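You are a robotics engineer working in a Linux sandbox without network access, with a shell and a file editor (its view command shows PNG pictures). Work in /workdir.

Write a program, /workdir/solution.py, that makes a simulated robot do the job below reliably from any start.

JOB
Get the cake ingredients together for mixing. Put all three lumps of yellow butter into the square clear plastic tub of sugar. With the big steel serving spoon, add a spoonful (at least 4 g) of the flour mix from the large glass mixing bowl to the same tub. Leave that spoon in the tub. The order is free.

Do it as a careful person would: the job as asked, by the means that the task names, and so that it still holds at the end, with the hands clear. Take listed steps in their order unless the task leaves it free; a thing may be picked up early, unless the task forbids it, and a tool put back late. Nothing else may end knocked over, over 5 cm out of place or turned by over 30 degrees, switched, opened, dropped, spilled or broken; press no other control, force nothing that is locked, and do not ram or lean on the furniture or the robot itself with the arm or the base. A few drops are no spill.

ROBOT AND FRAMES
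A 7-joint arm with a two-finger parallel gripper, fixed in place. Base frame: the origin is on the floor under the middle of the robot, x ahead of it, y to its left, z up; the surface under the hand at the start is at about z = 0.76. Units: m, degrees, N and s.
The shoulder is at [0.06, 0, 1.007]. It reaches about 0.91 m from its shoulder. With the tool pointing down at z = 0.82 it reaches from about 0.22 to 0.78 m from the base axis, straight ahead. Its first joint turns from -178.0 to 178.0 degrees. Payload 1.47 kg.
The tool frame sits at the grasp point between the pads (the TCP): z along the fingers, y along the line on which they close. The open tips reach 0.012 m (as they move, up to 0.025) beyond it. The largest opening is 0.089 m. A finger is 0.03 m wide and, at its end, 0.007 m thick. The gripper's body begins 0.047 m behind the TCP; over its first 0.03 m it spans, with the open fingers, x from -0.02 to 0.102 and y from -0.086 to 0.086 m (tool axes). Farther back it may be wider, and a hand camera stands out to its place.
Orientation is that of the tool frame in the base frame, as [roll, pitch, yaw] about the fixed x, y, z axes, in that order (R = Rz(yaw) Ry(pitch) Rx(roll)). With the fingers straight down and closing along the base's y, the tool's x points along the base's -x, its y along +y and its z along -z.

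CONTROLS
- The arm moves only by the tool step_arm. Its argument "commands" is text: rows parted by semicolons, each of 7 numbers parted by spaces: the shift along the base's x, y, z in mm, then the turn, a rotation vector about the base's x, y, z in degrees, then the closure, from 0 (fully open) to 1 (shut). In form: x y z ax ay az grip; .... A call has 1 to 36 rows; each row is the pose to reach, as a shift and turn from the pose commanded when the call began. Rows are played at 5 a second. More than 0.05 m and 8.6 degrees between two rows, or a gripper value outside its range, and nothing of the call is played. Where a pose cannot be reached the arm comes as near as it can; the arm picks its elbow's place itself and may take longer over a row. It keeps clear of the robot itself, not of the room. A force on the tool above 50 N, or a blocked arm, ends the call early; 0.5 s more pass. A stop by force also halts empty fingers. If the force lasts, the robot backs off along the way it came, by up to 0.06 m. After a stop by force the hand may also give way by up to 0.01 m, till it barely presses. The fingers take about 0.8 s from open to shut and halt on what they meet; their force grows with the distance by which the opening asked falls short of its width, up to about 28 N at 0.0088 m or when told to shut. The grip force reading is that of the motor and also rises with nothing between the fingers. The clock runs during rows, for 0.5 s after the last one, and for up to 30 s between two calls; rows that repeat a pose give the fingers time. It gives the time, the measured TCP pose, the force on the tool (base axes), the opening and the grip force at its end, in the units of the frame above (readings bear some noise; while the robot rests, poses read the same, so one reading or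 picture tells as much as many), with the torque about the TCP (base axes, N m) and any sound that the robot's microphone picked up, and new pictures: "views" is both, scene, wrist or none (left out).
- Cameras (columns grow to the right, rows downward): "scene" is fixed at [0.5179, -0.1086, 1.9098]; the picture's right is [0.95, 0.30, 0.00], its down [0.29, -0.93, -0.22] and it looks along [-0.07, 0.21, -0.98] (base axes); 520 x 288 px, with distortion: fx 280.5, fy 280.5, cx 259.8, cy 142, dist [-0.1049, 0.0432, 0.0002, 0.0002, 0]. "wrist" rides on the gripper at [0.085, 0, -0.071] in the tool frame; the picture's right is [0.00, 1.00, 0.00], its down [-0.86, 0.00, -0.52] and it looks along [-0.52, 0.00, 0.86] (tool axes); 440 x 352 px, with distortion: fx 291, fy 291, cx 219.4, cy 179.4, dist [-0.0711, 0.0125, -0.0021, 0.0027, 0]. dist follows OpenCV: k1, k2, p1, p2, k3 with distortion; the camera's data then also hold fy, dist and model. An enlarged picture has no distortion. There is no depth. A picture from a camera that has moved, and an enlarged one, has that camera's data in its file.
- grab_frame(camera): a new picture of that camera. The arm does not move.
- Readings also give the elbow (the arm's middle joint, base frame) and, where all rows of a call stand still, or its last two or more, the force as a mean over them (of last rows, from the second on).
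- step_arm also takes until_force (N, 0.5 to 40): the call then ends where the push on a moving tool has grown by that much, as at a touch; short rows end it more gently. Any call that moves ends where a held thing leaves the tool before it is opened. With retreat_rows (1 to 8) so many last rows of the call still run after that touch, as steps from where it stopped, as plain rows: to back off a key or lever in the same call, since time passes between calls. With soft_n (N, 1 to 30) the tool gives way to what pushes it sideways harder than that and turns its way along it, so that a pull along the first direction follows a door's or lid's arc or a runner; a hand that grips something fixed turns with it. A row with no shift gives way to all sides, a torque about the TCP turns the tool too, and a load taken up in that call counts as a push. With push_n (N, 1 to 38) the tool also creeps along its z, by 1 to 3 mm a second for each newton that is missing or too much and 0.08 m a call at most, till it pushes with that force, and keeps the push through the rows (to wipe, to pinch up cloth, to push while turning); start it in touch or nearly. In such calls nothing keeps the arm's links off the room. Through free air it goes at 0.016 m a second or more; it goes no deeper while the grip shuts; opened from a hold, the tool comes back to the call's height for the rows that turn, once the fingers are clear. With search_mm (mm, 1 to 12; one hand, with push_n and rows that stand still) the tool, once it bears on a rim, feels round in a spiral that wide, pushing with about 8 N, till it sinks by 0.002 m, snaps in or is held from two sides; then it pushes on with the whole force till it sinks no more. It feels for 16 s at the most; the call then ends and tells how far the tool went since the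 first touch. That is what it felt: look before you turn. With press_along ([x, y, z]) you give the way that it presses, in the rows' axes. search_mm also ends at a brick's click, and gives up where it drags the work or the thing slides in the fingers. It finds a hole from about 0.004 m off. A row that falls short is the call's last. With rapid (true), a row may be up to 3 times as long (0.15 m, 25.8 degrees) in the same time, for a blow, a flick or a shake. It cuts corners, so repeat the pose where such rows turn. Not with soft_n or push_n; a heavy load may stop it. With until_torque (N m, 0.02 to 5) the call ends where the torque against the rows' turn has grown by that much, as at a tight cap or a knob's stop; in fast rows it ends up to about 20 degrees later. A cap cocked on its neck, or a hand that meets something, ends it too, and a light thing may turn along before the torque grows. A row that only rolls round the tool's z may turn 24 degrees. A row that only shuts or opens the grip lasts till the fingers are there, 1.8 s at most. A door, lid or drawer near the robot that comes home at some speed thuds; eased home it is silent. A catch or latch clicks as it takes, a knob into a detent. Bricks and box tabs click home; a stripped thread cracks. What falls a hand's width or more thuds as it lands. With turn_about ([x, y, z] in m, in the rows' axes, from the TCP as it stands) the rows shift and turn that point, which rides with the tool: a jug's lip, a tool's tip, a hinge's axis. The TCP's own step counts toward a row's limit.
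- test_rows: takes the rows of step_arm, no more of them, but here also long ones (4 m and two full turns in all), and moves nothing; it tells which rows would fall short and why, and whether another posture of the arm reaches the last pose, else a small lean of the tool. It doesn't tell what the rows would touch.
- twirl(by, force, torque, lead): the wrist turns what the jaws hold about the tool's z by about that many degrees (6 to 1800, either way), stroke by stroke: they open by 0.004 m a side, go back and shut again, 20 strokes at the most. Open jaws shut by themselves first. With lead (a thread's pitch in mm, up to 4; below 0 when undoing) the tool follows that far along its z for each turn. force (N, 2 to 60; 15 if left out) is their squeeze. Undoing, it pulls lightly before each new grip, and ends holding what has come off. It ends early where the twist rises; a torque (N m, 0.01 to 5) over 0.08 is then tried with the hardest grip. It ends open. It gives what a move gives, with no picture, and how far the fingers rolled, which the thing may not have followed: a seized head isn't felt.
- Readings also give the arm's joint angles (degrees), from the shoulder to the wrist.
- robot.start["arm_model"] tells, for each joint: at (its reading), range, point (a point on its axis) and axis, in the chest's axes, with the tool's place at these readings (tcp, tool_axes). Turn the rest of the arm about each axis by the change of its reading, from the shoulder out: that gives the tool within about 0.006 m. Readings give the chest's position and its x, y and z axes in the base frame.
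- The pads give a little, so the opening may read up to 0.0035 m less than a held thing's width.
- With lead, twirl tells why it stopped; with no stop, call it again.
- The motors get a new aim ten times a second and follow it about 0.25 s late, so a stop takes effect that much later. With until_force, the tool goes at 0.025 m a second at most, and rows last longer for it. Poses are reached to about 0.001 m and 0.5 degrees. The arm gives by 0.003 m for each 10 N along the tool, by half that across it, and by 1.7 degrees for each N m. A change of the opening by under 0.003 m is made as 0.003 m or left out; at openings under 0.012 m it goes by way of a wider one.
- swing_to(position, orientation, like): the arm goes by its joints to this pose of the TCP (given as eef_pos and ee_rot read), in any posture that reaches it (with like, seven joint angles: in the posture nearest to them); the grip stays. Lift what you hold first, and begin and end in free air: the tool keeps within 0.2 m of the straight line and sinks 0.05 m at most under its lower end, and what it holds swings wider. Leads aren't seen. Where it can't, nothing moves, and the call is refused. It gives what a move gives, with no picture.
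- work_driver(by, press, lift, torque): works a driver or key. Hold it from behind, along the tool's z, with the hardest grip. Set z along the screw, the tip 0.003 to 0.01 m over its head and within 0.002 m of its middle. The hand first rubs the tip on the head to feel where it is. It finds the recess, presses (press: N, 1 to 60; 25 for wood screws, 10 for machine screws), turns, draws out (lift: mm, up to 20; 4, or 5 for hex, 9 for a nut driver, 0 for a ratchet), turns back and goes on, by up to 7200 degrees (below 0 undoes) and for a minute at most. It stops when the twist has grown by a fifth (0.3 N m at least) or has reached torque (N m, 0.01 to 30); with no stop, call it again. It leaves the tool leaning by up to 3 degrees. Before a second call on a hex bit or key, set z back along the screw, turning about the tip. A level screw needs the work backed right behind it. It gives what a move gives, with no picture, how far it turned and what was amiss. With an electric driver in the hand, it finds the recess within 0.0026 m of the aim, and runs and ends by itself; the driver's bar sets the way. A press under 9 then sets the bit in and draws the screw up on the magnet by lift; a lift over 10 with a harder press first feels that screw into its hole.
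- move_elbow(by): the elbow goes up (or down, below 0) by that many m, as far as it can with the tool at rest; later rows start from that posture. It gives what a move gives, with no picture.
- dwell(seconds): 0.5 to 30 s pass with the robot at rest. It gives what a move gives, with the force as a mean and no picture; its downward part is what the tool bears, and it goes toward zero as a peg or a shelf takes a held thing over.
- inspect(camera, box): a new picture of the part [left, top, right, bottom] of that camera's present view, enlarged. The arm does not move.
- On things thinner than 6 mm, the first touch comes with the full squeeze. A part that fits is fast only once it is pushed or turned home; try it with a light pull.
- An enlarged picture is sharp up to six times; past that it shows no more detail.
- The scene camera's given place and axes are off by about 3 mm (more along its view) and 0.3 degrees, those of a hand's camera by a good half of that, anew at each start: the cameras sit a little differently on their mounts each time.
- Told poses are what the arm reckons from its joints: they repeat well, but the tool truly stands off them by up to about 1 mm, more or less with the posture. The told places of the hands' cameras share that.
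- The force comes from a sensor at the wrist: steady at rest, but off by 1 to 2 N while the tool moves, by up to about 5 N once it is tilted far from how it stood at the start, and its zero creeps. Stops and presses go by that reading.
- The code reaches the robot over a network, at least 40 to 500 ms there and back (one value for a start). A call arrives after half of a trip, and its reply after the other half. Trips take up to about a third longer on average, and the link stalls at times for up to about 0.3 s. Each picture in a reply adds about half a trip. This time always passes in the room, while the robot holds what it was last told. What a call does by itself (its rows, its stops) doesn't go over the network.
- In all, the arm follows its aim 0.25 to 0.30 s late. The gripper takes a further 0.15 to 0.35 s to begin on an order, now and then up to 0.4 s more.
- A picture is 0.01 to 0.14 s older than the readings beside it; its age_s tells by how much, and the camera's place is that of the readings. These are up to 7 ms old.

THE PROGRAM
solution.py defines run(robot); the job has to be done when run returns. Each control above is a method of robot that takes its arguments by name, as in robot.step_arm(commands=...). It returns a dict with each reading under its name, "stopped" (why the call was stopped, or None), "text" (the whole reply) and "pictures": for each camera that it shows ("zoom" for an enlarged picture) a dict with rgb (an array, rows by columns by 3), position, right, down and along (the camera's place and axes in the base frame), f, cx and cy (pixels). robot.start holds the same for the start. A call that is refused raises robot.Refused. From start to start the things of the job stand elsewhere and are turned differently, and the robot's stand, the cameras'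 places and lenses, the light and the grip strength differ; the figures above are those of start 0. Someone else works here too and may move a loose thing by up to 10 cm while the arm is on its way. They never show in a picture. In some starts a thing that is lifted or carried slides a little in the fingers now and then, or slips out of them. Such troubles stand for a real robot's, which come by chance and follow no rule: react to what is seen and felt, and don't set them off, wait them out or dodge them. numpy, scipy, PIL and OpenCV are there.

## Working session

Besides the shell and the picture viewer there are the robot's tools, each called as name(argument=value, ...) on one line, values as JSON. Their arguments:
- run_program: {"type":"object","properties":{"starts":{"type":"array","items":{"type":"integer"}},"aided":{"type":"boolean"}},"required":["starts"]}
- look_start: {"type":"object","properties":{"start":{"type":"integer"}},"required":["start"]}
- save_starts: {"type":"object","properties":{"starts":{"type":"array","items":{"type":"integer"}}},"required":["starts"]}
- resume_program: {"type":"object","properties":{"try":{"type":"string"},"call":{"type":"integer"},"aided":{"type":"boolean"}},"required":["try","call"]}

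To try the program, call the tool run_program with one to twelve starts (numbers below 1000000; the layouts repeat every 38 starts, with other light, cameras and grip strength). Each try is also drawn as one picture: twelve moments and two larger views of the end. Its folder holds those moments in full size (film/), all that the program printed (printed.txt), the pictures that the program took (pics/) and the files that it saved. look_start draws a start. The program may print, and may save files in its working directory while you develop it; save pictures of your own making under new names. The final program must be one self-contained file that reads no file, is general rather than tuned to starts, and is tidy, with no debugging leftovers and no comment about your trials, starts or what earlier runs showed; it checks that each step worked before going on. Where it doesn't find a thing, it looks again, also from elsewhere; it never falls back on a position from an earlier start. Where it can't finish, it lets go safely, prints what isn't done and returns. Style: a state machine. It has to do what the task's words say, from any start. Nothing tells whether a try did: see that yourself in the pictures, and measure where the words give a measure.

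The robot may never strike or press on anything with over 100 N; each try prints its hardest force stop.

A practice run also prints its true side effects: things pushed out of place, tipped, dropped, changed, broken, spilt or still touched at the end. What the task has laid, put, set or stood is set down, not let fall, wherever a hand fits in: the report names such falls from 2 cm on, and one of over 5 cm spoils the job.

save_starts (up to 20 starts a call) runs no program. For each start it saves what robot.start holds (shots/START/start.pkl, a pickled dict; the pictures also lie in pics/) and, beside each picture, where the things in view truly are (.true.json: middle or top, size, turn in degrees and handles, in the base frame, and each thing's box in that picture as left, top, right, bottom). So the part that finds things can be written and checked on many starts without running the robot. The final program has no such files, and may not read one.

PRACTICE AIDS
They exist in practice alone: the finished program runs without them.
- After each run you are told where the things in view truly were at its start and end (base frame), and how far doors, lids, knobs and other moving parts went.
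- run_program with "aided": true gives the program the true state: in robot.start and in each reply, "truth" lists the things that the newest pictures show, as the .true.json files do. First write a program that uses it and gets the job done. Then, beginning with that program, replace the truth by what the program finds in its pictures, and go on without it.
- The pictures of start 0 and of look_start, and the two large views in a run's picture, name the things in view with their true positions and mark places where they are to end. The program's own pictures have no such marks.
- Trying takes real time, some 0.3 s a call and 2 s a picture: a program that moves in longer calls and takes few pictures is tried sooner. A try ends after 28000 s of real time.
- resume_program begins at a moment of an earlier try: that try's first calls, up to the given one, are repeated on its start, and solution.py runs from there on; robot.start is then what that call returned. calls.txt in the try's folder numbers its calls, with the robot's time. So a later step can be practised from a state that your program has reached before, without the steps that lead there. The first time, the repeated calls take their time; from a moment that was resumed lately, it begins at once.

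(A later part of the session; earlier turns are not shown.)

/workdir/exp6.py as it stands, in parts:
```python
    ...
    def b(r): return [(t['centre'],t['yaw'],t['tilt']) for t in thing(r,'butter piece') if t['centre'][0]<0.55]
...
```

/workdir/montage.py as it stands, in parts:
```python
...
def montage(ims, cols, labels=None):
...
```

```bash
cd /workdir && ls -la . src tmp && cat src/a_base.py
```

```text
.:
total 80
drwxr-xr-x  8 agent agent 4096 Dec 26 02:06 .
drwxr-xr-x 22 root  root  4096 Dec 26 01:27 ..
-rw-r--r--  1 agent agent  453 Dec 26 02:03 dev.py
-rw-r--r--  1 agent agent 1549 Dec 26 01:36 exp1.py
-rw-r--r--  1 agent agent 1586 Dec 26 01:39 exp2.py
-rw-r--r--  1 agent agent 2174 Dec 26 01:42 exp3.py
-rw-r--r--  1 agent agent 1335 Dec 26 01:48 exp4.py
-rw-r--r--  1 agent agent 1627 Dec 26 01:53 exp5.py
-rw-r--r--  1 agent agent  708 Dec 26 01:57 exp6.py
-rw-r--r--  1 agent agent 4192 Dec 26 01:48 lib.py
-rw-r--r--  1 agent agent    0 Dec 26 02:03 log.txt
-rw-r--r--  1 agent agent  621 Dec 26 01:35 montage.py
drwxr-xr-x  2 agent agent 4096 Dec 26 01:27 pics
drwxr-xr-x 13 agent agent 4096 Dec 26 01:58 runs
drwxr-xr-x 42 agent agent 4096 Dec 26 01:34 shots
-rw-r--r--  1 agent agent 4900 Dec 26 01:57 solution.py
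drwxr-xr-x  2 agent agent 4096 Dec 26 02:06 src
drwxr-xr-x  3 agent agent 4096 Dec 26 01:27 start0
drwxr-xr-x  2 agent agent 4096 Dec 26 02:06 tmp

src:
total 36
drwxr-xr-x 2 agent agent 4096 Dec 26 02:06 .
drwxr-xr-x 8 agent agent 4096 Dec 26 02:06 ..
-rw-r--r-- 1 agent agent 8117 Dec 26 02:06 a_base.py
-rw-r--r-- 1 agent agent 9183 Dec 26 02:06 b_arm.py
-rw-r--r-- 1 agent agent 7671 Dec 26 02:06 c_view.py

tmp:
total 3864
drwxr-xr-x 2 agent agent    4096 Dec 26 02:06 .
drwxr-xr-x 8 agent agent    4096 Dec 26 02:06 ..
-rw-r--r-- 1 agent agent 1319900 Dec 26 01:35 a.png
-rw-r--r-- 1 agent agent    1304 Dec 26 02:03 col.py
-rw-r--r-- 1 agent agent 2604071 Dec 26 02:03 m1.png
-rw-r--r-- 1 agent agent     978 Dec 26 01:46 sil.py
-rw-r--r-- 1 agent agent     957 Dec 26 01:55 sp.py
-rw-r--r-- 1 agent agent    1230 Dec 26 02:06 t_lumps.py
-rw-r--r-- 1 agent agent     997 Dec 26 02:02 tub.py
"""Put three lumps of butter, a spoonful of flour and the serving spoon into the tub of sugar.

The job is a state machine (class Job). Lengths are in m and angles in degrees, in the base frame.
"""

import itertools
from collections import Counter
from dataclasses import dataclass, replace

import cv2
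import numpy as np
from scipy import ndimage
from scipy.optimize import least_squares, minimize
from scipy.spatial.transform import Rotation

TABLE = 0.76
UP = np.array([0.0, 0.0, 1.0])
TRAVEL = TABLE + 0.23  # height of the TCP at which a held lump clears the tub and the spoon
REACH = 0.98  # nothing farther from the base axis can be picked up
LUMPS = 3

TUB_RIM = TABLE + 0.142
SUGAR = TABLE + 0.02
BOWL_RIM = TABLE + 0.106
BOWL_RADIUS = 0.107
FLOUR = TABLE + 0.05
FLOUR_RADIUS = 0.084

OPENING = 0.0888
CAMERA_ON_TOOL = np.array([0.085, 0.0, -0.071])
CAMERA_PITCH = 31.0  # the wrist camera looks this far back from the tool's z


class Trouble(Exception):
    """A step did not work; the job looks again and goes on from what it sees."""


class Dropped(Trouble):
    """The held thing has left the fingers."""


# ---------------------------------------------------------------- geometry


def wrap(angle, period=360.0):
    return (angle + period / 2) % period - period / 2


def toward(heading, rise=0.0):
    """Unit vector(s) with this heading and this angle above the horizontal."""
    heading, rise = np.broadcast_arrays(np.radians(heading), np.radians(rise))
    return np.stack([np.cos(rise) * np.cos(heading), np.cos(rise) * np.sin(heading), np.sin(rise)], -1)


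def bearing(vector):
    return float(np.degrees(np.arctan2(vector[1], vector[0])))


def level_gap(a, b):
    return float(np.hypot(a[0] - b[0], a[1] - b[1]))


def at_height(point, z):
    return np.array([point[0], point[1], z])


def normalised(vectors):
    return vectors / np.linalg.norm(vectors, axis=-1, keepdims=True)


def grid(*axes):
    return np.array(list(itertools.product(*axes)), float)


@dataclass
class Pose:
    """A tool pose with level jaws: the camera is on the heading's side, and the fingers lean that way."""

    p: np.ndarray
    heading: float
    lean: float = 0.0

    @property
    def axes(self):
        x, z = toward(self.heading, self.lean), toward(self.heading, self.lean - 90)
        return np.column_stack([x, np.cross(z, x), z])

    def to_base(self, points):
        return self.p + points @ self.axes.T

    def to_tool(self, points):
        return (points - self.p) @ self.axes

    def shifted(self, shift):
        return replace(self, p=self.p + shift)

    def backed(self, distance):
        return self.shifted(-distance * self.axes[:, 2])

    @classmethod
    def holding(cls, on_tool, place, heading, lean):
        """The pose that brings a point which rides on the tool to this place."""
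        return cls(place - cls(np.zeros(3), heading, lean).to_base(on_tool), heading, lean)

    @classmethod
    def viewing(cls, target, distance, heading, lean):
        """The pose from which the wrist camera has the target in the middle of its picture."""
        camera = target - distance * toward(heading, lean - CAMERA_PITCH - 90)
        return cls.holding(CAMERA_ON_TOOL, camera, heading, lean)


def finger_reach(gap):
    """How far the fingertips stand out beyond the TCP."""
    return 0.026 - 0.0135 * (gap / OPENING) ** 3


def finger_points(gap):
    """Points on the fingers and their linkage, in tool axes."""
    half, tip = gap / 2, finger_reach(gap)
    knuckle = np.array([0.055 + 0.35 * gap, -0.037 - 3.4 * gap**2])
    link = np.vstack([np.linspace([half + 0.016, tip - 0.04], knuckle, 8), np.linspace(knuckle, [0.052, -0.08], 4)])
    side = np.vstack([
        grid((-0.016, 0, 0.016), [half + 0.007], tip - np.linspace(0, 0.037, 5)),
        grid((-0.009, 0.009), [half + 0.013], tip - np.linspace(0.008, 0.04, 4)),
        [(x, y, z) for x in (-0.007, 0.007) for y, z in link],
    ])
    return np.vstack([side, side * [1, -1, 1]])


def hand_points(gap):
    """Points on the whole hand: fingers, body, connector box and camera."""
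    return np.vstack([
        finger_points(gap),
        grid((-0.021, 0.021), np.linspace(-0.052, 0.052, 11), [-0.045]),
        grid((-0.027, 0.027), np.linspace(-0.052, 0.052, 5), [-0.075]),
        grid((-0.038, 0.038), (-0.045, 0, 0.045), (-0.12, -0.16)),
        grid((-0.057, -0.035), (-0.022, 0, 0.022), (-0.078, -0.118)),
        grid([0.074], (-0.015, 0, 0.015), [-0.074]),
        grid([0.1], (-0.015, 0, 0.015), [-0.06]),
        grid([0.114], (-0.015, 0, 0.015), [-0.085]),
    ])


# ---------------------------------------------------------------- the things


@dataclass
class Lump:
    """A lump of butter as a rounded block (a superellipsoid) that stands on the table."""

    centre: np.ndarray
    yaw: float = 0.0
    half: tuple = (0.021, 0.021, 0.024)

    POWER = 2.8

    @property
    def axes(self):
        return np.column_stack([toward(self.yaw), toward(self.yaw + 90), UP])

    def extent(self, directions):
        """How far it reaches from its centre along each direction."""
        dual = self.POWER / (self.POWER - 1)
        return (np.abs(directions @ self.axes * self.half) ** dual).sum(-1) ** (1 / dual)

    def surface(self):
        rays = toward(*grid(range(0, 360, 30), range(-90, 91, 30)).T)
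        rays /= ((np.abs(rays) ** self.POWER).sum(-1) ** (1 / self.POWER))[:, None]
        return self.centre + (rays * self.half) @ self.axes.T


@dataclass
class Tub:
    """The tapered tub with rounded corners; its centre is given at the height of the rim."""

    centre: np.ndarray
    yaw: float

    def outside_wall(self, points):
        """Level distance from the inner face of the wall, below zero within the tub."""
        local = np.abs((points - self.centre) @ np.column_stack([toward(self.yaw), toward(self.yaw + 90)]))
        half = np.interp(points[..., 2], (SUGAR, TUB_RIM), (0.047, 0.055))
        corner = np.interp(points[..., 2], (SUGAR, TUB_RIM), (0.018, 0.024))
        beyond = local - (half - corner)[..., None]
        return np.linalg.norm(np.maximum(beyond, 0), axis=-1) + np.minimum(beyond.max(-1), 0) - corner

    def clearance(self, points):
        level = np.abs(self.outside_wall(points) - 0.003) - 0.003
        above = points[..., 2] - TUB_RIM
        return np.where(above > 0, np.hypot(np.maximum(level, 0), above), np.maximum(level, above))

    def corners(self):
        return [wrap(self.yaw + 45 + 90 * k) for k in range(4)]

    def corner_near(self, heading):
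        return heading + wrap(self.yaw + 45 - heading, 90)

    def spot(self, heading, distance, z):
        return at_height(self.centre + distance * toward(heading), z)


@dataclass
class Spoon:
    """The serving spoon; heading and tilt are those of the way from its head to the end of its handle."""

    centre: np.ndarray
    heading: float
    tilt: float

    TIP, HEAD, NECK, END = -0.1225, -0.087, -0.045, 0.1215
    STATIONS = (-0.1225, -0.087, -0.045, -0.02, 0.0, 0.02, 0.04, 0.06, 0.08, 0.1, 0.113, 0.1215)
    HALF_WIDTH = (0.006, 0.02, 0.0028, 0.0028, 0.0033, 0.004, 0.005, 0.0062, 0.0075, 0.0082, 0.0078, 0.003)
    ARCH = (0.001, -0.001, 0.003, 0.0058, 0.0065, 0.0058, 0.0035, 0.0005, -0.0022, -0.004, -0.0042, -0.0042)

    @property
    def axes(self):
        along, up = toward(self.heading, self.tilt), toward(self.heading, self.tilt + 90)
        return np.column_stack([along, np.cross(up, along), up])

    @classmethod
    def half_width(cls, station):
        return np.interp(station, cls.STATIONS, cls.HALF_WIDTH)

    @classmethod
    def local(cls, station, across=0.0):
        station, across = np.broadcast_arrays(station, across)
        return np.stack([station, across, np.interp(station, cls.STATIONS, cls.ARCH)], -1)

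    def point(self, station, across=0.0):
        return self.centre + self.local(station, across) @ self.axes.T


def bowl_clearance(bowl, points):
    level = np.linalg.norm((points - bowl)[..., :2], axis=-1) - BOWL_RADIUS
    return np.hypot(np.maximum(level, 0), np.maximum(points[..., 2] - BOWL_RIM, 0))
```

```bash
cd /workdir && cat src/b_arm.py src/c_view.py
```

```text
# ---------------------------------------------------------------- the arm


class Kinematics:
    """The arm's model, used to tell which poses are in comfortable reach."""

    STRETCHED = 37.0  # least angle of the elbow that leaves some reach in hand

    def __init__(self, start):
        model, chest = start["arm_model"], np.array(start["chest axes"])
        self.points = np.array(start["chest position"]) + np.array(model["point"]) @ chest
        self.axes = normalised(np.array(model["axis"]) @ chest)
        self.at = np.array(model["at"])
        self.tcp = np.array(start["eef_pos"])
        self.tool = Rotation.from_euler("xyz", start["ee_rot"], degrees=True).as_matrix()
        self.low, self.high = (np.array(model["range"]) + [12, -12]).T
        self.low[3] = self.STRETCHED
        self.shoulder = self.points[0]

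    def azimuth(self, point):
        return bearing(point - self.shoulder)

    def forward(self, angles):
        """The TCP, the tool's axes, and the point and the axis of each joint."""
        turn, shift, points, axes = np.eye(3), np.zeros(3), [], []
        steps = Rotation.from_rotvec(self.axes * np.radians(angles - self.at)[:, None]).as_matrix()
        for point, axis, step in zip(self.points, self.axes, steps):
            points.append(turn @ point + shift)
            axes.append(turn @ axis)
            shift, turn = shift + turn @ (point - step @ point), turn @ step
        return turn @ self.tcp + shift, turn @ self.tool, np.array(points), np.array(axes)

    def solve(self, pose):
        """Joint angles for the pose with the elbow up, or None."""
        azimuth, goal = self.azimuth(pose.p), pose.axes
        angles = np.clip([azimuth, 25, 0, 90, 0, 60, wrap(azimuth - pose.heading)], self.low, self.high)
        for _ in range(40):
            tcp, tool, points, axes = self.forward(angles)
            error = np.r_[pose.p - tcp, 0.2 * Rotation.from_matrix(goal @ tool.T).as_rotvec()]
            if np.linalg.norm(error) < 0.001:
                return angles
            jacobian = np.hstack([np.cross(axes, tcp - points), 0.2 * axes]).T
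            free = np.array([1, 1, 0.1, 1, 1, 1, 1.0])
            step = free * (jacobian.T @ np.linalg.solve(jacobian * free @ jacobian.T + 2e-4 * np.eye(6), error))
            step = np.degrees(step)
            angles = np.clip(angles + step * min(1.0, 25 / np.abs(step).max()), self.low, self.high)
        return None

    def reaches(self, *poses):
        return all(self.solve(pose) is not None for pose in poses)

    def raised(self, pose, z):
        """The pose at this height or above, drawn in toward the shoulder as far as the reach demands."""
        high = replace(pose, p=at_height(pose.p, max(z, pose.p[2])))
        for inward in np.arange(0, 0.2, 0.015):
            drawn = high.shifted(-inward * toward(self.azimuth(pose.p)))
            if self.reaches(drawn):
                return drawn
        return high

    def hidden(self, angles, eye, targets, margin=0.0):
        """Which of the targets the arm hides from an eye."""
        tcp, tool, points, _ = self.forward(angles)
        chain = [points[0] - 0.27 * UP, points[0], points[2], points[3], points[5], points[6], tcp - 0.06 * tool[:, 2]]
        radii = (0.075, 0.09, 0.075, 0.085, 0.06, 0.052)
        balls = np.vstack([np.linspace(a, b, 10) for a, b in zip(chain, chain[1:])]) - eye
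        rays = normalised(targets - eye)
        off_ray = (balls**2).sum(-1) - (rays @ balls.T) ** 2
        return (off_ray < (np.repeat(radii, 10) + margin) ** 2).any(-1)


class Arm:
    """Moves the tool along smooth paths and keeps the newest readings."""

    ROW_TIME = 0.2
    MOST_ROWS = 36

    def __init__(self, robot):
        self.robot = robot
        self.model = Kinematics(robot.start)
        self.closure = 0.0
        self.reading = robot.start
        self.aim = self.measured()

    def measured(self):
        turn = Rotation.from_euler("xyz", self.reading["ee_rot"], degrees=True)
        return np.array(self.reading["eef_pos"], float), turn.as_matrix()

    @property
    def pose(self):
        position, axes = self.aim
        heading = wrap(bearing(axes[:, 1]) + 90)
        return Pose(position, heading, float(np.degrees(np.arctan2(axes[:, 2] @ toward(heading), -axes[2, 2]))))

    @property
    def angles(self):
        return np.array(self.reading["joint angles"])

    @property
    def gap(self):
        return self.reading["finger_gap"]

    @property
    def squeeze(self):
        return self.reading["grasp_force"]

    def look(self, camera):
        return View(self.robot.grab_frame(camera=camera)["pictures"][camera])

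    def enlarge(self, camera, view, target, radius):
        """An enlarged picture of what lies within the radius of the target, or None if it is out of view."""
        half = radius * view.f / np.linalg.norm(target - view.eye)
        middle = view.project(target)
        if not view.contains(middle):
            return None
        box = np.clip([middle - half, middle + half], 0, view.size).round().astype(int).ravel().tolist()
        return View(self.robot.inspect(camera=camera, box=box)["pictures"]["zoom"])

    def play(self, rows, **options):
        """Run rows of (position, axes); returns whether the last one was reached."""
        position, axes = self.aim
        text = "; ".join(
            " ".join(f"{value:.3f}" for value in (
                *(1000 * (p - position)), *Rotation.from_matrix(r @ axes.T).as_rotvec(degrees=True), self.closure))
            for p, r in rows)
        self.reading = self.robot.step_arm(commands=text, **options)
        position, axes = self.measured()
        miss = np.linalg.norm(position - rows[-1][0])
        twist = np.degrees(Rotation.from_matrix(axes @ rows[-1][1].T).magnitude())
        arrived = not self.reading["stopped"] and miss < 0.004 and twist < 2
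        self.aim = rows[-1] if arrived else (position, axes)
        if "left the tool" in (self.reading["stopped"] or ""):
            raise Dropped("the held thing slipped out of the fingers")
        return arrived

    def rows_along(self, poses, speed, turn_rate):
        """Rows that follow straight legs between the poses, starting and ending gently."""
        knots = []
        for pose in [self.pose, *poses]:
            azimuth = self.model.azimuth(pose.p)
            knots.append([*pose.p, azimuth + wrap(pose.heading - azimuth), pose.lean])
        legs = np.diff(knots, axis=0)
        spans = np.maximum(np.linalg.norm(legs[:, :3], axis=1) / speed, np.hypot(legs[:, 3], legs[:, 4]) / turn_rate)
        clock = np.r_[0, np.cumsum(spans + 1e-6)]
        count = int(np.ceil(clock[-1] / self.ROW_TIME)) + 2
        pace = np.minimum(np.minimum(np.arange(1, count + 1), np.arange(count, 0, -1)), 3)
        times = clock[-1] * np.cumsum(pace) / pace.sum()
        values = np.column_stack([np.interp(times, clock, column) for column in np.transpose(knots)])
        return [(row[:3], Pose(row[:3], *row[3:]).axes) for row in values]

    def move(self, *poses, speed=0.2, turn_rate=38.0):
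        rows = self.rows_along(poses, speed, turn_rate)
        rows.append(rows[-1])
        for first in range(0, len(rows), self.MOST_ROWS):
            if not self.play(rows[first:first + self.MOST_ROWS]):
                raise Trouble(f"the arm did not reach its pose ({self.reading['stopped'] or 'it fell short'})")

    def feel(self, pose, force):
        """Move slowly to the pose; returns False if a touch ended the move first."""
        return self.play(self.rows_along([pose], 0.04, 20.0)[:self.MOST_ROWS], until_force=force)

    def travel(self, pose, height=TRAVEL):
        """Go up, round the shoulder to above the pose, and down to it."""
        start, end = self.model.raised(self.pose, height), self.model.raised(pose, height)
        polar = []
        for one in (start, end):
            azimuth = self.model.azimuth(one.p)
            polar.append([azimuth, level_gap(one.p, self.model.shoulder), one.p[2],
                          wrap(one.heading - azimuth), one.lean])
        arc = [Pose(at_height(self.model.shoulder + radius * toward(azimuth), z), azimuth + turn, lean)
               for azimuth, radius, z, turn, lean in np.linspace(*polar, 9)]
        self.move(*arc, pose)

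    def swing(self, pose):
        """Go to a pose in free air by the joints, into the posture with the elbow up."""
        angles = self.model.solve(pose)
        if angles is None:
            raise Trouble("a pose to look from is out of reach")
        orientation = Rotation.from_matrix(pose.axes).as_euler("xyz", degrees=True)
        self.reading = self.robot.swing_to(position=pose.p.tolist(), orientation=orientation.tolist(),
                                           like=angles.tolist())
        self.aim = self.measured()
        if self.reading["stopped"]:
            raise Trouble(f"the arm was stopped ({self.reading['stopped']})")

    def set_gap(self, gap, now=True):
        """Ask for an opening of the jaws, at once or along with the next move."""
        self.closure = float(np.clip(1 - gap / OPENING, 0, 1))
        if now:
            self.play([self.aim])


# ---------------------------------------------------------------- seeing


class View:
    """A picture together with its camera."""

    def __init__(self, picture):
        self.rgb = picture["rgb"].astype(np.float32) / 255
        self.size = np.array(self.rgb.shape[1::-1])
        self.eye = np.array(picture["position"], float)
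        self.axes = np.column_stack([picture["right"], picture["down"], picture["along"]])
        self.f = picture["f"]
        self.matrix = np.array([[self.f, 0, picture["cx"]], [0, picture.get("fy", self.f), picture["cy"]], [0, 0, 1]])
        self.dist = np.array(picture.get("dist", np.zeros(5)), float)

    def project(self, points):
        local = (points - self.eye) @ self.axes
        depth = np.maximum(local[..., 2], 1e-3)
        x, y = np.clip(local[..., 0] / depth, -1.5, 1.5), np.clip(local[..., 1] / depth, -1.5, 1.5)
        k1, k2, p1, p2, k3 = self.dist
        r2 = x * x + y * y
        gain = 1 + r2 * (k1 + r2 * (k2 + r2 * k3))
        bent = np.stack([x * gain + 2 * p1 * x * y + p2 * (r2 + 2 * x * x),
                         y * gain + 2 * p2 * x * y + p1 * (r2 + 2 * y * y)], -1)
        return bent * np.diag(self.matrix)[:2] + self.matrix[:2, 2]

    def rays(self, pixels):
        flat = cv2.undistortPoints(np.reshape(pixels, (-1, 1, 2)).astype(float), self.matrix, self.dist)[:, 0]
        return normalised(np.column_stack([flat, np.ones(len(flat))]) @ self.axes.T)

    def at_level(self, pixel, z):
        ray = self.rays(pixel)[0]
        return self.eye + ray * (z - self.eye[2]) / min(ray[2], -1e-3)

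    def contains(self, pixels, border=0):
        return ((pixels >= border) & (pixels <= self.size - 1 - border)).all(-1)

    def sample(self, image, points, outside=0.0):
        """Values of a one-channel image, of this picture's size, where it shows the points."""
        pixels = self.project(points)
        flat = pixels.reshape(-1, 2).T[::-1]
        return ndimage.map_coordinates(image, flat, np.float32, order=1, cval=outside).reshape(pixels.shape[:-1])

    def smooth(self, sigma=0.8):
        return cv2.GaussianBlur(self.rgb, (0, 0), sigma)


class Plan:
    """A square, level map round a centre, on to which pictures are laid."""

    def __init__(self, centre, radius, step):
        self.step = step
        ticks = np.arange(-round(radius / step), round(radius / step) + 1) * step
        x, y = np.meshgrid(ticks, ticks)
        self.points = centre + np.stack([x, y, np.zeros_like(x)], -1)

    def lay(self, view, image, z):
        pixels = view.project(self.points * [1, 1, 0] + z * UP).astype(np.float32)
        return cv2.remap(image.astype(np.float32), pixels, None, cv2.INTER_LINEAR)

    def mean_over(self, image, offsets):
        """For each place, the mean of the map at these offsets from it."""
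        cells = np.round(offsets[:, :2] / self.step).astype(int)
        half = np.abs(cells).max()
        kernel = np.zeros((2 * half + 1, 2 * half + 1), np.float32)
        np.add.at(kernel, (cells[:, 1] + half, cells[:, 0] + half), 1 / len(cells))
        return cv2.filter2D(image, -1, kernel, borderType=cv2.BORDER_CONSTANT)


def disc(radius):
    return cv2.getStructuringElement(cv2.MORPH_ELLIPSE, (2 * int(round(radius)) + 1,) * 2)


def ramp(values, low, high):
    return np.clip((values - low) / (high - low), 0, 1).astype(np.float32)


def colour_ratios(rgb):
    """Green over red and blue over green, which shade leaves nearly unchanged."""
    red, green, blue = np.moveaxis(rgb + 0.02, -1, 0)
    return green / red, blue / green


def wood_mask(rgb):
    green, blue = colour_ratios(rgb)
    return (green > 0.3) & (green < 0.86) & (blue < green + 0.17) & (blue < 0.93) & (rgb[..., 0] > 0.22)


def bare_table(view):
    """Where the picture shows nothing but smooth wood."""
    rgb = view.smooth()
    logs = np.log(rgb + 0.1)
    edges = np.hypot(cv2.Sobel(logs, -1, 1, 0), cv2.Sobel(logs, -1, 0, 1)).max(-1) / 8
    taken = ~wood_mask(rgb) | (edges > 0.06) | butter_mask(view)
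    taken = cv2.morphologyEx(taken.astype(np.uint8), cv2.MORPH_CLOSE, disc(0.008 * view.f / (view.eye[2] - TABLE)))
    return (1 - taken).astype(np.float32)


def butter_mask(view):
    """Pixels that are much yellower than the wood of the table, or blown out to a yellowish white."""
    rgb = view.smooth(0.6)
    green, blue = colour_ratios(rgb)
    wood = wood_mask(rgb)
    table = np.median(green[wood]) if wood.mean() > 0.05 else 0.6
    yellow = (green > min(0.5 * table + 0.47, table + 0.22)) & (green < 1.12) & (rgb[..., 1] > 0.22)
    mask = yellow & (blue > 0.3) & ((blue < 0.87) | (rgb[..., 1] > 0.97))
    return ndimage.binary_fill_holes(mask & ndimage.binary_opening(mask, disc(1)))


@dataclass
class Sighting:
    """A lump's outline in one picture."""

    view: View
    outline: np.ndarray
    centre: np.ndarray

    def planes(self):
        """Outward normals of planes through the camera that touch the outline."""
        rays = self.view.rays(self.outline)
        middle = normalised(rays.mean(0))
        first = normalised(np.cross(middle, self.view.axes[:, 1]))
        sideways = toward(np.arange(0, 360, 12))[:, :2] @ np.array([first, np.cross(middle, first)])
        spread = (rays / (rays @ middle)[:, None]) @ sideways.T
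        whole = self.view.contains(self.outline[spread.argmax(0)], border=2)
        return normalised(sideways - np.outer(spread.max(0) + 0.5 / self.view.f, middle))[whole]


def find_lumps(view):
    """Sightings of everything with a lump's colour, size and shape, taken to stand on the table."""
    mask = butter_mask(view)
    depth = ndimage.distance_transform_edt(mask)
    labels, _ = ndimage.label(mask)
    found = []
    for label, box in enumerate(ndimage.find_objects(labels), 1):
        blob = labels[box] == label
        corner = np.array([box[1].start, box[0].start])
        place = view.at_level(corner + np.array(blob.shape[::-1]) / 2, TABLE + 0.024)
        scale = view.f / ((place - view.eye) @ view.axes[:, 2])
        thickest = depth[box][blob].max()
        if level_gap(place, np.zeros(2)) > REACH or not 0.011 < thickest / scale < 0.037:
            continue
        cores, count = ndimage.label(blob & (depth[box] > 0.75 * thickest))
        owner = cores[tuple(ndimage.distance_transform_edt(cores == 0, return_indices=True)[1])]
        for core in range(1, count + 1):
            part = blob & (owner == core)
            part = cv2.morphologyEx(np.pad(part, 1).astype(np.uint8), cv2.MORPH_OPEN, disc(0.4 * thickest))[1:-1, 1:-1]
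            pixels = np.argwhere(part)[:, ::-1] + corner
            if not 0.0007 < len(pixels) / scale**2 < 0.0042:
                continue
            outline = cv2.convexHull(pixels.astype(np.int32))[:, 0]
            if len(pixels) > 0.85 * cv2.contourArea(outline):
                found.append(Sighting(view, outline, view.at_level(pixels.mean(0), TABLE + 0.024)))
    return found


def fit_lump(sightings):
    """The rounded block that touches the planes of all the sightings."""
    planes = [(one.view.eye, one.planes()) for one in sightings]

    def lump(values):
        return Lump(np.array([values[0], values[1], TABLE + values[5]]), 1000 * values[2], tuple(values[3:]))

    def misses(values):
        guess = lump(values)
        gaps = [normals @ (guess.centre - eye) + guess.extent(normals) for eye, normals in planes]
        return 1000 * np.concatenate([*gaps, 0.3 * (values[3:] - Lump.half)])

    fits = [least_squares(misses, [*sightings[-1].centre[:2], yaw / 1000, *Lump.half], loss="soft_l1", x_scale=0.001)
            for yaw in (0, 30, 60)]
    return lump(min(fits, key=lambda fit: fit.cost).x)
```

```bash
cd /workdir && cat dev.py montage.py tmp/t_lumps.py lib.py; ls runs
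```

```text
import json, glob, numpy as np, cv2, pickle
from montage import montage
def loadpic(path):
    d=json.load(open(path[:-4]+'.json'))
    d={k:(np.array(v,float) if isinstance(v,list) else v) for k,v in d.items()}
    d['rgb']=cv2.imread(path)[...,::-1].copy(); return d
def start(s): return pickle.load(open(f'/workdir/shots/{s}/start.pkl','rb'))
def truth(s,cam='scene'): return json.load(open(f'/workdir/shots/{s}/pics/000_{cam}.true.json'))['things']
import cv2, numpy as np, sys
def montage(ims, cols, labels=None):
    h=max(i.shape[0] for i in ims); w=max(i.shape[1] for i in ims)
    rows=(len(ims)+cols-1)//cols
    M=np.zeros((rows*h,cols*w,3),np.uint8)
    for k,i in enumerate(ims):
        i=i.copy()
        if labels: cv2.putText(i,str(labels[k]),(4,16),cv2.FONT_HERSHEY_SIMPLEX,0.55,(0,255,0),1)
        M[(k//cols)*h:(k//cols)*h+i.shape[0],(k%cols)*w:(k%cols)*w+i.shape[1]]=i
    return M
if __name__=='__main__':
    out=sys.argv[1]; cols=int(sys.argv[2]); fs=sys.argv[3:]
    cv2.imwrite(out,montage([cv2.imread(f) for f in fs],cols,[f[-28:] for f in fs]))
import sys; sys.path.insert(0,'/workdir')
from dev import *
exec(''.join(open(f).read() for f in sorted(glob.glob('/workdir/src/[a-c]_*.py'))))
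import time
t0=time.time()
for s in range(40):
    d=start(s); v=View(d['pictures']['scene']); T=[np.array(t['centre']) for t in truth(s) if t['name']=='butter piece']
    F=find_lumps(v)
    miss=[t for t in T if not any(level_gap(f.centre,t)<0.02 for f in F)]
    extra=[np.round(f.centre,3) for f in F if not any(level_gap(f.centre,t)<0.02 for t in T)]
    if miss or extra: print(s,'miss',miss,'extra',extra)
print(time.time()-t0)
P='runs/005_start0/pics/'
for a,b,t in (('020','021',(0.321,0.377)),('048','050',(0.437,0.208))):
    S=[min(find_lumps(View(loadpic(P+k+'_wrist.png'))),key=lambda f:level_gap(f.centre,t)) for k in (a,b)]
    t0=time.time(); print(fit_lump(S),fit_lump(S[:1]),time.time()-t0)
K=Kinematics(start(0)); t0=time.time()
for p in (Pose(np.array([.5,.2,.8]),20,20),Pose(np.array([.77,0,.82]),0,0),Pose(np.array([.76,0,.82]),0,0),Pose(np.array([.018,.862,.80]),93,50),Pose(np.array([.45,.1,.9]),15,55),Pose(np.array([.45,.1,.9]),100,55),Pose(np.array([.27,.17,.8]),170,20)):
    q=K.solve(p); print(None if q is None else np.round(q), round(time.time()-t0,3))
import numpy as np, cv2, time, pickle
from scipy.spatial.transform import Rotation as Rot

def rot_of(reading):
    return Rot.from_euler('xyz', reading['ee_rot'], degrees=True).as_matrix()
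def tool(yaw, lean=0.0):
    """fingers down, camera on the side opposite to heading yaw; lean>0 tips the fingers toward the heading"""
    return (Rot.from_euler('z', yaw, degrees=True)*Rot.from_euler('y', -lean, degrees=True)).as_matrix() @ np.diag([-1.,1,-1])
class Arm:
    def __init__(s, robot):
        s.r=robot; s.last=robot.start; s.grip=0.0
    @property
    def p(s): return np.array(s.last['eef_pos'],float)
    @property
    def R(s): return rot_of(s.last)
    def rows(s, poses, step=0.04, turn=7.0):
        out=[]; p0,R0=s.p,s.R; pa,Ra=p0,R0
        for p,R in poses:
            p=np.array(p,float)
            rv=Rot.from_matrix(R@Ra.T).as_rotvec()
            n=max(1,int(np.ceil(max(np.linalg.norm(p-pa)/step,np.degrees(np.linalg.norm(rv))/turn))))
            for k in range(1,n+1):
                out.append((pa+(p-pa)*k/n, Rot.from_rotvec(rv*k/n).as_matrix()@Ra))
            pa,Ra=p,R
        return out
    def text(s, rows):
        p0,R0=s.p,s.R
        return '; '.join(' '.join('%.2f'%v for v in [*((p-p0)*1000),*Rot.from_matrix(R@R0.T).as_rotvec(degrees=True),s.grip]) for p,R in rows)
    def move(s, poses, step=0.04, turn=7.0, views='none', **kw):
        rows=s.rows(poses,step,turn)
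        while rows:
            part,rows=rows[:36],rows[36:]
            s.last=s.r.step_arm(commands=s.text(part),views=views if not rows else 'none',**kw)
            if s.last['stopped']:
                print('STOP',s.last['stopped']); break
        return s.last
    def go(s,p,R,**kw): return s.move([(p,R)],**kw)
    def hand(s,g,views='none',n=1):
        s.grip=g
        s.last=s.r.step_arm(commands='; '.join(['0 0 0 0 0 0 %.3f'%g]*n),views=views); return s.last
def undist_project(pic,P):
    P=np.atleast_2d(P)-pic['position']
    x=P@pic['right']/(P@pic['along']); y=P@pic['down']/(P@pic['along'])
    if 'dist' in pic and pic['dist'] is not None:
        k1,k2,p1,p2,k3=pic['dist']; r2=x*x+y*y; g=1+k1*r2+k2*r2*r2+k3*r2**3
        x,y=x*g+2*p1*x*y+p2*(r2+2*x*x), y*g+p1*(r2+2*y*y)+2*p2*x*y
    return np.stack([pic['f']*x+pic['cx'],pic.get('fy',pic['f'])*y+pic['cy']],-1)
def zoom(robot,pic,P,half):
    c=undist_project(pic,P)[0]; h=half*pic['f']/np.linalg.norm(np.array(P)-pic['position'])
    H,W=pic['rgb'].shape[:2]
    box=[int(max(0,c[0]-h)),int(max(0,c[1]-h)),int(min(W,c[0]+h)),int(min(H,c[1]+h))]
    r=robot.inspect(camera='scene',box=box)
    z=r['pictures']['zoom']; print(box,{k:(v.shape if k=='rgb' else v) for k,v in z.items()})
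    return r
def thing(rep,name): return [t for t in (rep['truth']['things'] if isinstance(rep['truth'],dict) else rep['truth']) if name in t['name']]
def toolo(yaw, lean=0.0):
    """camera on the heading's side"""
    return tool(yaw,lean)@np.diag([-1.,-1,1])
def eul(R): return Rot.from_matrix(R).as_euler('xyz',degrees=True).tolist()
def brief(r,tag=''):
    print(tag,'t',r['time'],'p',r['eef_pos'],'rot',r['ee_rot'],'F',r['ft_force'],r.get('mean force',''),'M',r['moment'],'gap',r['finger_gap'],r['grasp_force'],'q',r['joint angles'],r['stopped'] or '')
    for line in r['text'].split('\n'):
        if line.split(':')[0] not in ('time','eef_pos','ee_rot','ft_force','mean force','moment','finger_gap','grasp_force','joint angles','elbow','chest position','chest axes',"joints allow a turn about the tool's z of"): print('    >>',line)
def zoomq(robot,pic,P,half,cam='scene'):
    c=undist_project(pic,P)[0]; h=half*pic['f']/np.linalg.norm(np.array(P)-pic['position'])
    H,W=pic['rgb'].shape[:2]
    box=[int(max(0,c[0]-h)),int(max(0,c[1]-h)),int(min(W,c[0]+h)),int(min(H,c[1]+h))]
    return robot.inspect(camera=cam,box=box)
def spoon_truth(r):
    t=thing(r,'serving spoon')
    return (t[0]['centre'],t[0]['yaw'],t[0]['tilt'],t[0]['foot_top_z']) if t else None
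import builtins
_log=open('log.txt','w')
def print(*a,**k): builtins.print(*a,file=_log,flush=True)
def U(yaw,t): return np.array([np.cos(np.radians(t))*np.cos(np.radians(yaw)),np.cos(np.radians(t))*np.sin(np.radians(yaw)),np.sin(np.radians(t))])
003_start0
004_start0
005_start0
006_start1
006_start2
006_start3
006_start4
007_start1
007_start2
007_start3
008_start0
```

```bash
cd /workdir && python3 tmp/t_lumps.py; cat shots/0/pics/000_scene.true.json | head -c 3000; python3 - <<'E'
import sys; sys.path.insert(0,'/workdir')
from dev import *
ims=[cv2.imread(f'/workdir/shots/{s}/pics/000_scene.png') for s in range(0,20)]
cv2.imwrite('/workdir/tmp/a.png',montage(ims,4,list(range(20))))
ims=[cv2.imread(f'/workdir/shots/{s}/pics/000_scene.png') for s in range(20,40)]
cv2.imwrite('/workdir/tmp/b.png',montage(ims,4,list(range(20,40))))
E
```

```text
0 miss [] extra [array([-0.039,  0.227,  0.784]), array([-0.131,  0.011,  0.784])]
1 miss [] extra [array([0.788, 0.485, 0.784])]
2 miss [array([0.316, 0.279, 0.789])] extra [array([0.294, 0.283, 0.784])]
3 miss [] extra [array([-0.13 , -0.072,  0.784]), array([-0.124,  0.067,  0.784]), array([ 0.082, -0.179,  0.784])]
4 miss [] extra [array([0.077, 0.048, 0.784]), array([0.323, 0.818, 0.784]), array([0.771, 0.072, 0.784]), array([ 0.795, -0.006,  0.784])]
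6 miss [] extra [array([-0.069,  0.042,  0.784]), array([-0.02 ,  0.078,  0.784]), array([-0.042, -0.007,  0.784]), array([0.769, 0.521, 0.784]), array([0.759, 0.358, 0.784]), array([ 0.964, -0.148,  0.784])]
8 miss [] extra [array([0.166, 0.388, 0.784]), array([0.202, 0.362, 0.784])]
9 miss [] extra [array([0.817, 0.354, 0.784])]
10 miss [] extra [array([-0.674,  0.061,  0.784]), array([-0.718,  0.102,  0.784]), array([-0.864,  0.135,  0.784]), array([-0.918,  0.166,  0.784]), array([-0.814,  0.175,  0.784]), array([-0.953,  0.201,  0.784]), array([-0.889,  0.219,  0.784]), array([-0.837,  0.219,  0.784]), array([-0.108, -0.143,  0.784]), array([-0.893,  0.286,  0.784]), array([0.177, 0.565, 0.784])]
11 miss [] extra [array([-0.031, -0.09 ,  0.784]), array([0.063, 0.471, 0.784])]
12 miss [] extra [array([-0.152,  0.328,  0.784]), array([0.05 , 0.283, 0.784]), array([0.002, 0.239, 0.784]), array([0.086, 0.234, 0.784]), array([-0.163,  0.074,  0.784]), array([-0.107,  0.046,  0.784]), array([-0.318, -0.237,  0.784]), array([ 0.969, -0.002,  0.784]), array([ 0.872, -0.058,  0.784])]
13 miss [] extra [array([-0.044, -0.251,  0.784]), array([-0.256,  0.211,  0.784]), array([-0.25 ,  0.262,  0.784]), array([ 0.084, -0.025,  0.784])]
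14 miss [] extra [array([ 0.858, -0.057,  0.784])]
15 miss [] extra [array([-0.75 ,  0.203,  0.784]), array([-0.762,  0.254,  0.784]), array([-0.747,  0.29 ,  0.784]), array([-0.688,  0.267,  0.784])]
16 miss [] extra [array([0.156, 0.455, 0.784]), array([ 0.953, -0.008,  0.784]), array([0.756, 0.508, 0.784])]
18 miss [array([0.424, 0.386, 0.789])] extra []
19 miss [array([0.47 , 0.259, 0.784]), array([0.318, 0.363, 0.789])] extra []
20 miss [array([0.65 , 0.421, 0.782])] extra [array([-0.039, -0.054,  0.784])]
21 miss [] extra [array([ 0.137, -0.216,  0.784])]
23 miss [] extra [array([ 0.372, -0.101,  0.784])]
24 miss [] extra [array([ 0.208, -0.169,  0.784]), array([ 0.248, -0.141,  0.784])]
25 miss [] extra [array([0.094, 0.361, 0.784]), array([0.1  , 0.299, 0.784]), array([ 0.798, -0.01 ,  0.784])]
27 miss [] extra [array([-0.014, -0.096,  0.784]), array([-0.053, -0.029,  0.784])]
28 miss [] extra [array([0.21 , 0.466, 0.784]), array([ 0.818, -0.107,  0.784])]
31 miss [] extra [array([-0.503, -0.459,  0.784]), array([-0.094,  0.444,  0.784])]
32 miss [array([0.586, 0.577, 0.789]), array([0.614, 0.291, 0.782])] extra [array([-0.173,  0.517,  0.784])]
33 miss [array([0.623, 0.392, 0.784]), array([0.504, 0.35 , 0.789]), array([0.655, 0.15 , 0.782])] extra [array([-0.956, -0.091,  0.784])]
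34 miss [] extra [array([ 0.111, -0.237,  0.784]), array([0.202, 0.34 , 0.784]), array([0.203, 0.294, 0.784]), array([0.238, 0.293, 0.784]), array([ 0.856, -0.006,  0.784]), array([ 0.917, -0.017,  0.784])]
35 miss [] extra [array([0.174, 0.264, 0.784]), array([ 0.753, -0.274,  0.784])]
36 miss [] extra [array([ 0.09 , -0.506,  0.784]), array([0.05 , 0.041, 0.784]), array([0.794, 0.067, 0.784])]
37 miss [] extra [array([ 0.405, -0.189,  0.784]), array([ 0.361, -0.154,  0.784])]
38 miss [] extra [array([ 0.245, -0.256,  0.784]), array([0.01 , 0.44 , 0.784]), array([0.052, 0.466, 0.784])]
2.317835569381714
Lump(centre=array([0.3201349 , 0.38342427, 0.78167516]), yaw=np.float64(95.45463659559422), half=(np.float64(0.020144645005497345), np.float64(0.01801033984328558), np.float64(0.02167515801848715))) Lump(centre=array([0.32005367, 0.38341868, 0.7818914 ]), yaw=np.float64(6.274033373013685), half=(np.float64(0.01810949982308834), np.float64(0.019779868094991177), np.float64(0.021891396780858267))) 0.24752306938171387
Lump(centre=array([0.43967414, 0.21056891, 0.78264178]), yaw=np.float64(34.51380902793486), half=(np.float64(0.023351112514856495), np.float64(0.016988216967328197), np.float64(0.022641780032233952))) Lump(centre=array([0.43951702, 0.21112359, 0.78440178]), yaw=np.float64(35.17411452336353), half=(np.float64(0.022314189088059114), np.float64(0.0170683603137637), np.float64(0.0244017840955742))) 0.14313530921936035
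[ 24.  12.  -1. 143.  -9.   6.  12.] 0.007
[ 0. 62. -0. 45. -0. 72.  0.] 0.01
[ 0. 58. -0. 53. -0. 69.  0.] 0.013
[93. 76.  0. 48.  0.  6. -1.] 0.016
None 0.039
[ -12.    7.    0.  130.   51.   77. -140.] 0.042
[  31.   -8.   -0.  156.   17.   49. -153.] 0.045
{"time_s": 0.0, "things": [{"name": "butter piece", "centre": [0.321, 0.377, 0.784], "size": [0.041, 0.038, 0.048], "yaw": 103.0, "tilt": 0, "foot_top_z": [0.76, 0.808], "box": [246, 78, 255, 90]}, {"name": "clear plastic tub", "centre": [0.593, 0.16, 0.831], "size": [0.121, 0.121, 0.142], "yaw": 107.0, "tilt": 0, "foot_top_z": [0.76, 0.902], "box": [283, 126, 319, 161]}, {"name": "butter piece", "centre": [0.673, 0.537, 0.789], "size": [0.037, 0.055, 0.058], "yaw": -97.0, "tilt": 0, "foot_top_z": [0.76, 0.818], "box": [330, 67, 345, 81]}, {"name": "butter piece", "centre": [0.437, 0.208, 0.782], "size": [0.042, 0.037, 0.044], "yaw": -145.0, "tilt": 0, "foot_top_z": [0.76, 0.804], "box": [259, 123, 269, 132]}, {"name": "steel serving spoon", "centre": [0.702, -0.06, 0.833], "size": [0.245, 0.04, 0.013], "yaw": -173.0, "tilt": 33, "foot_top_z": [0.759, 0.907], "box": [299, 206, 343, 217]}, {"name": "large glass mixing bowl", "centre": [0.654, -0.067, 0.813], "size": [0.217, 0.212, 0.106], "yaw": -90.0, "tilt": 0, "foot_top_z": [0.76, 0.866], "box": [269, 177, 329, 237]}]}
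```

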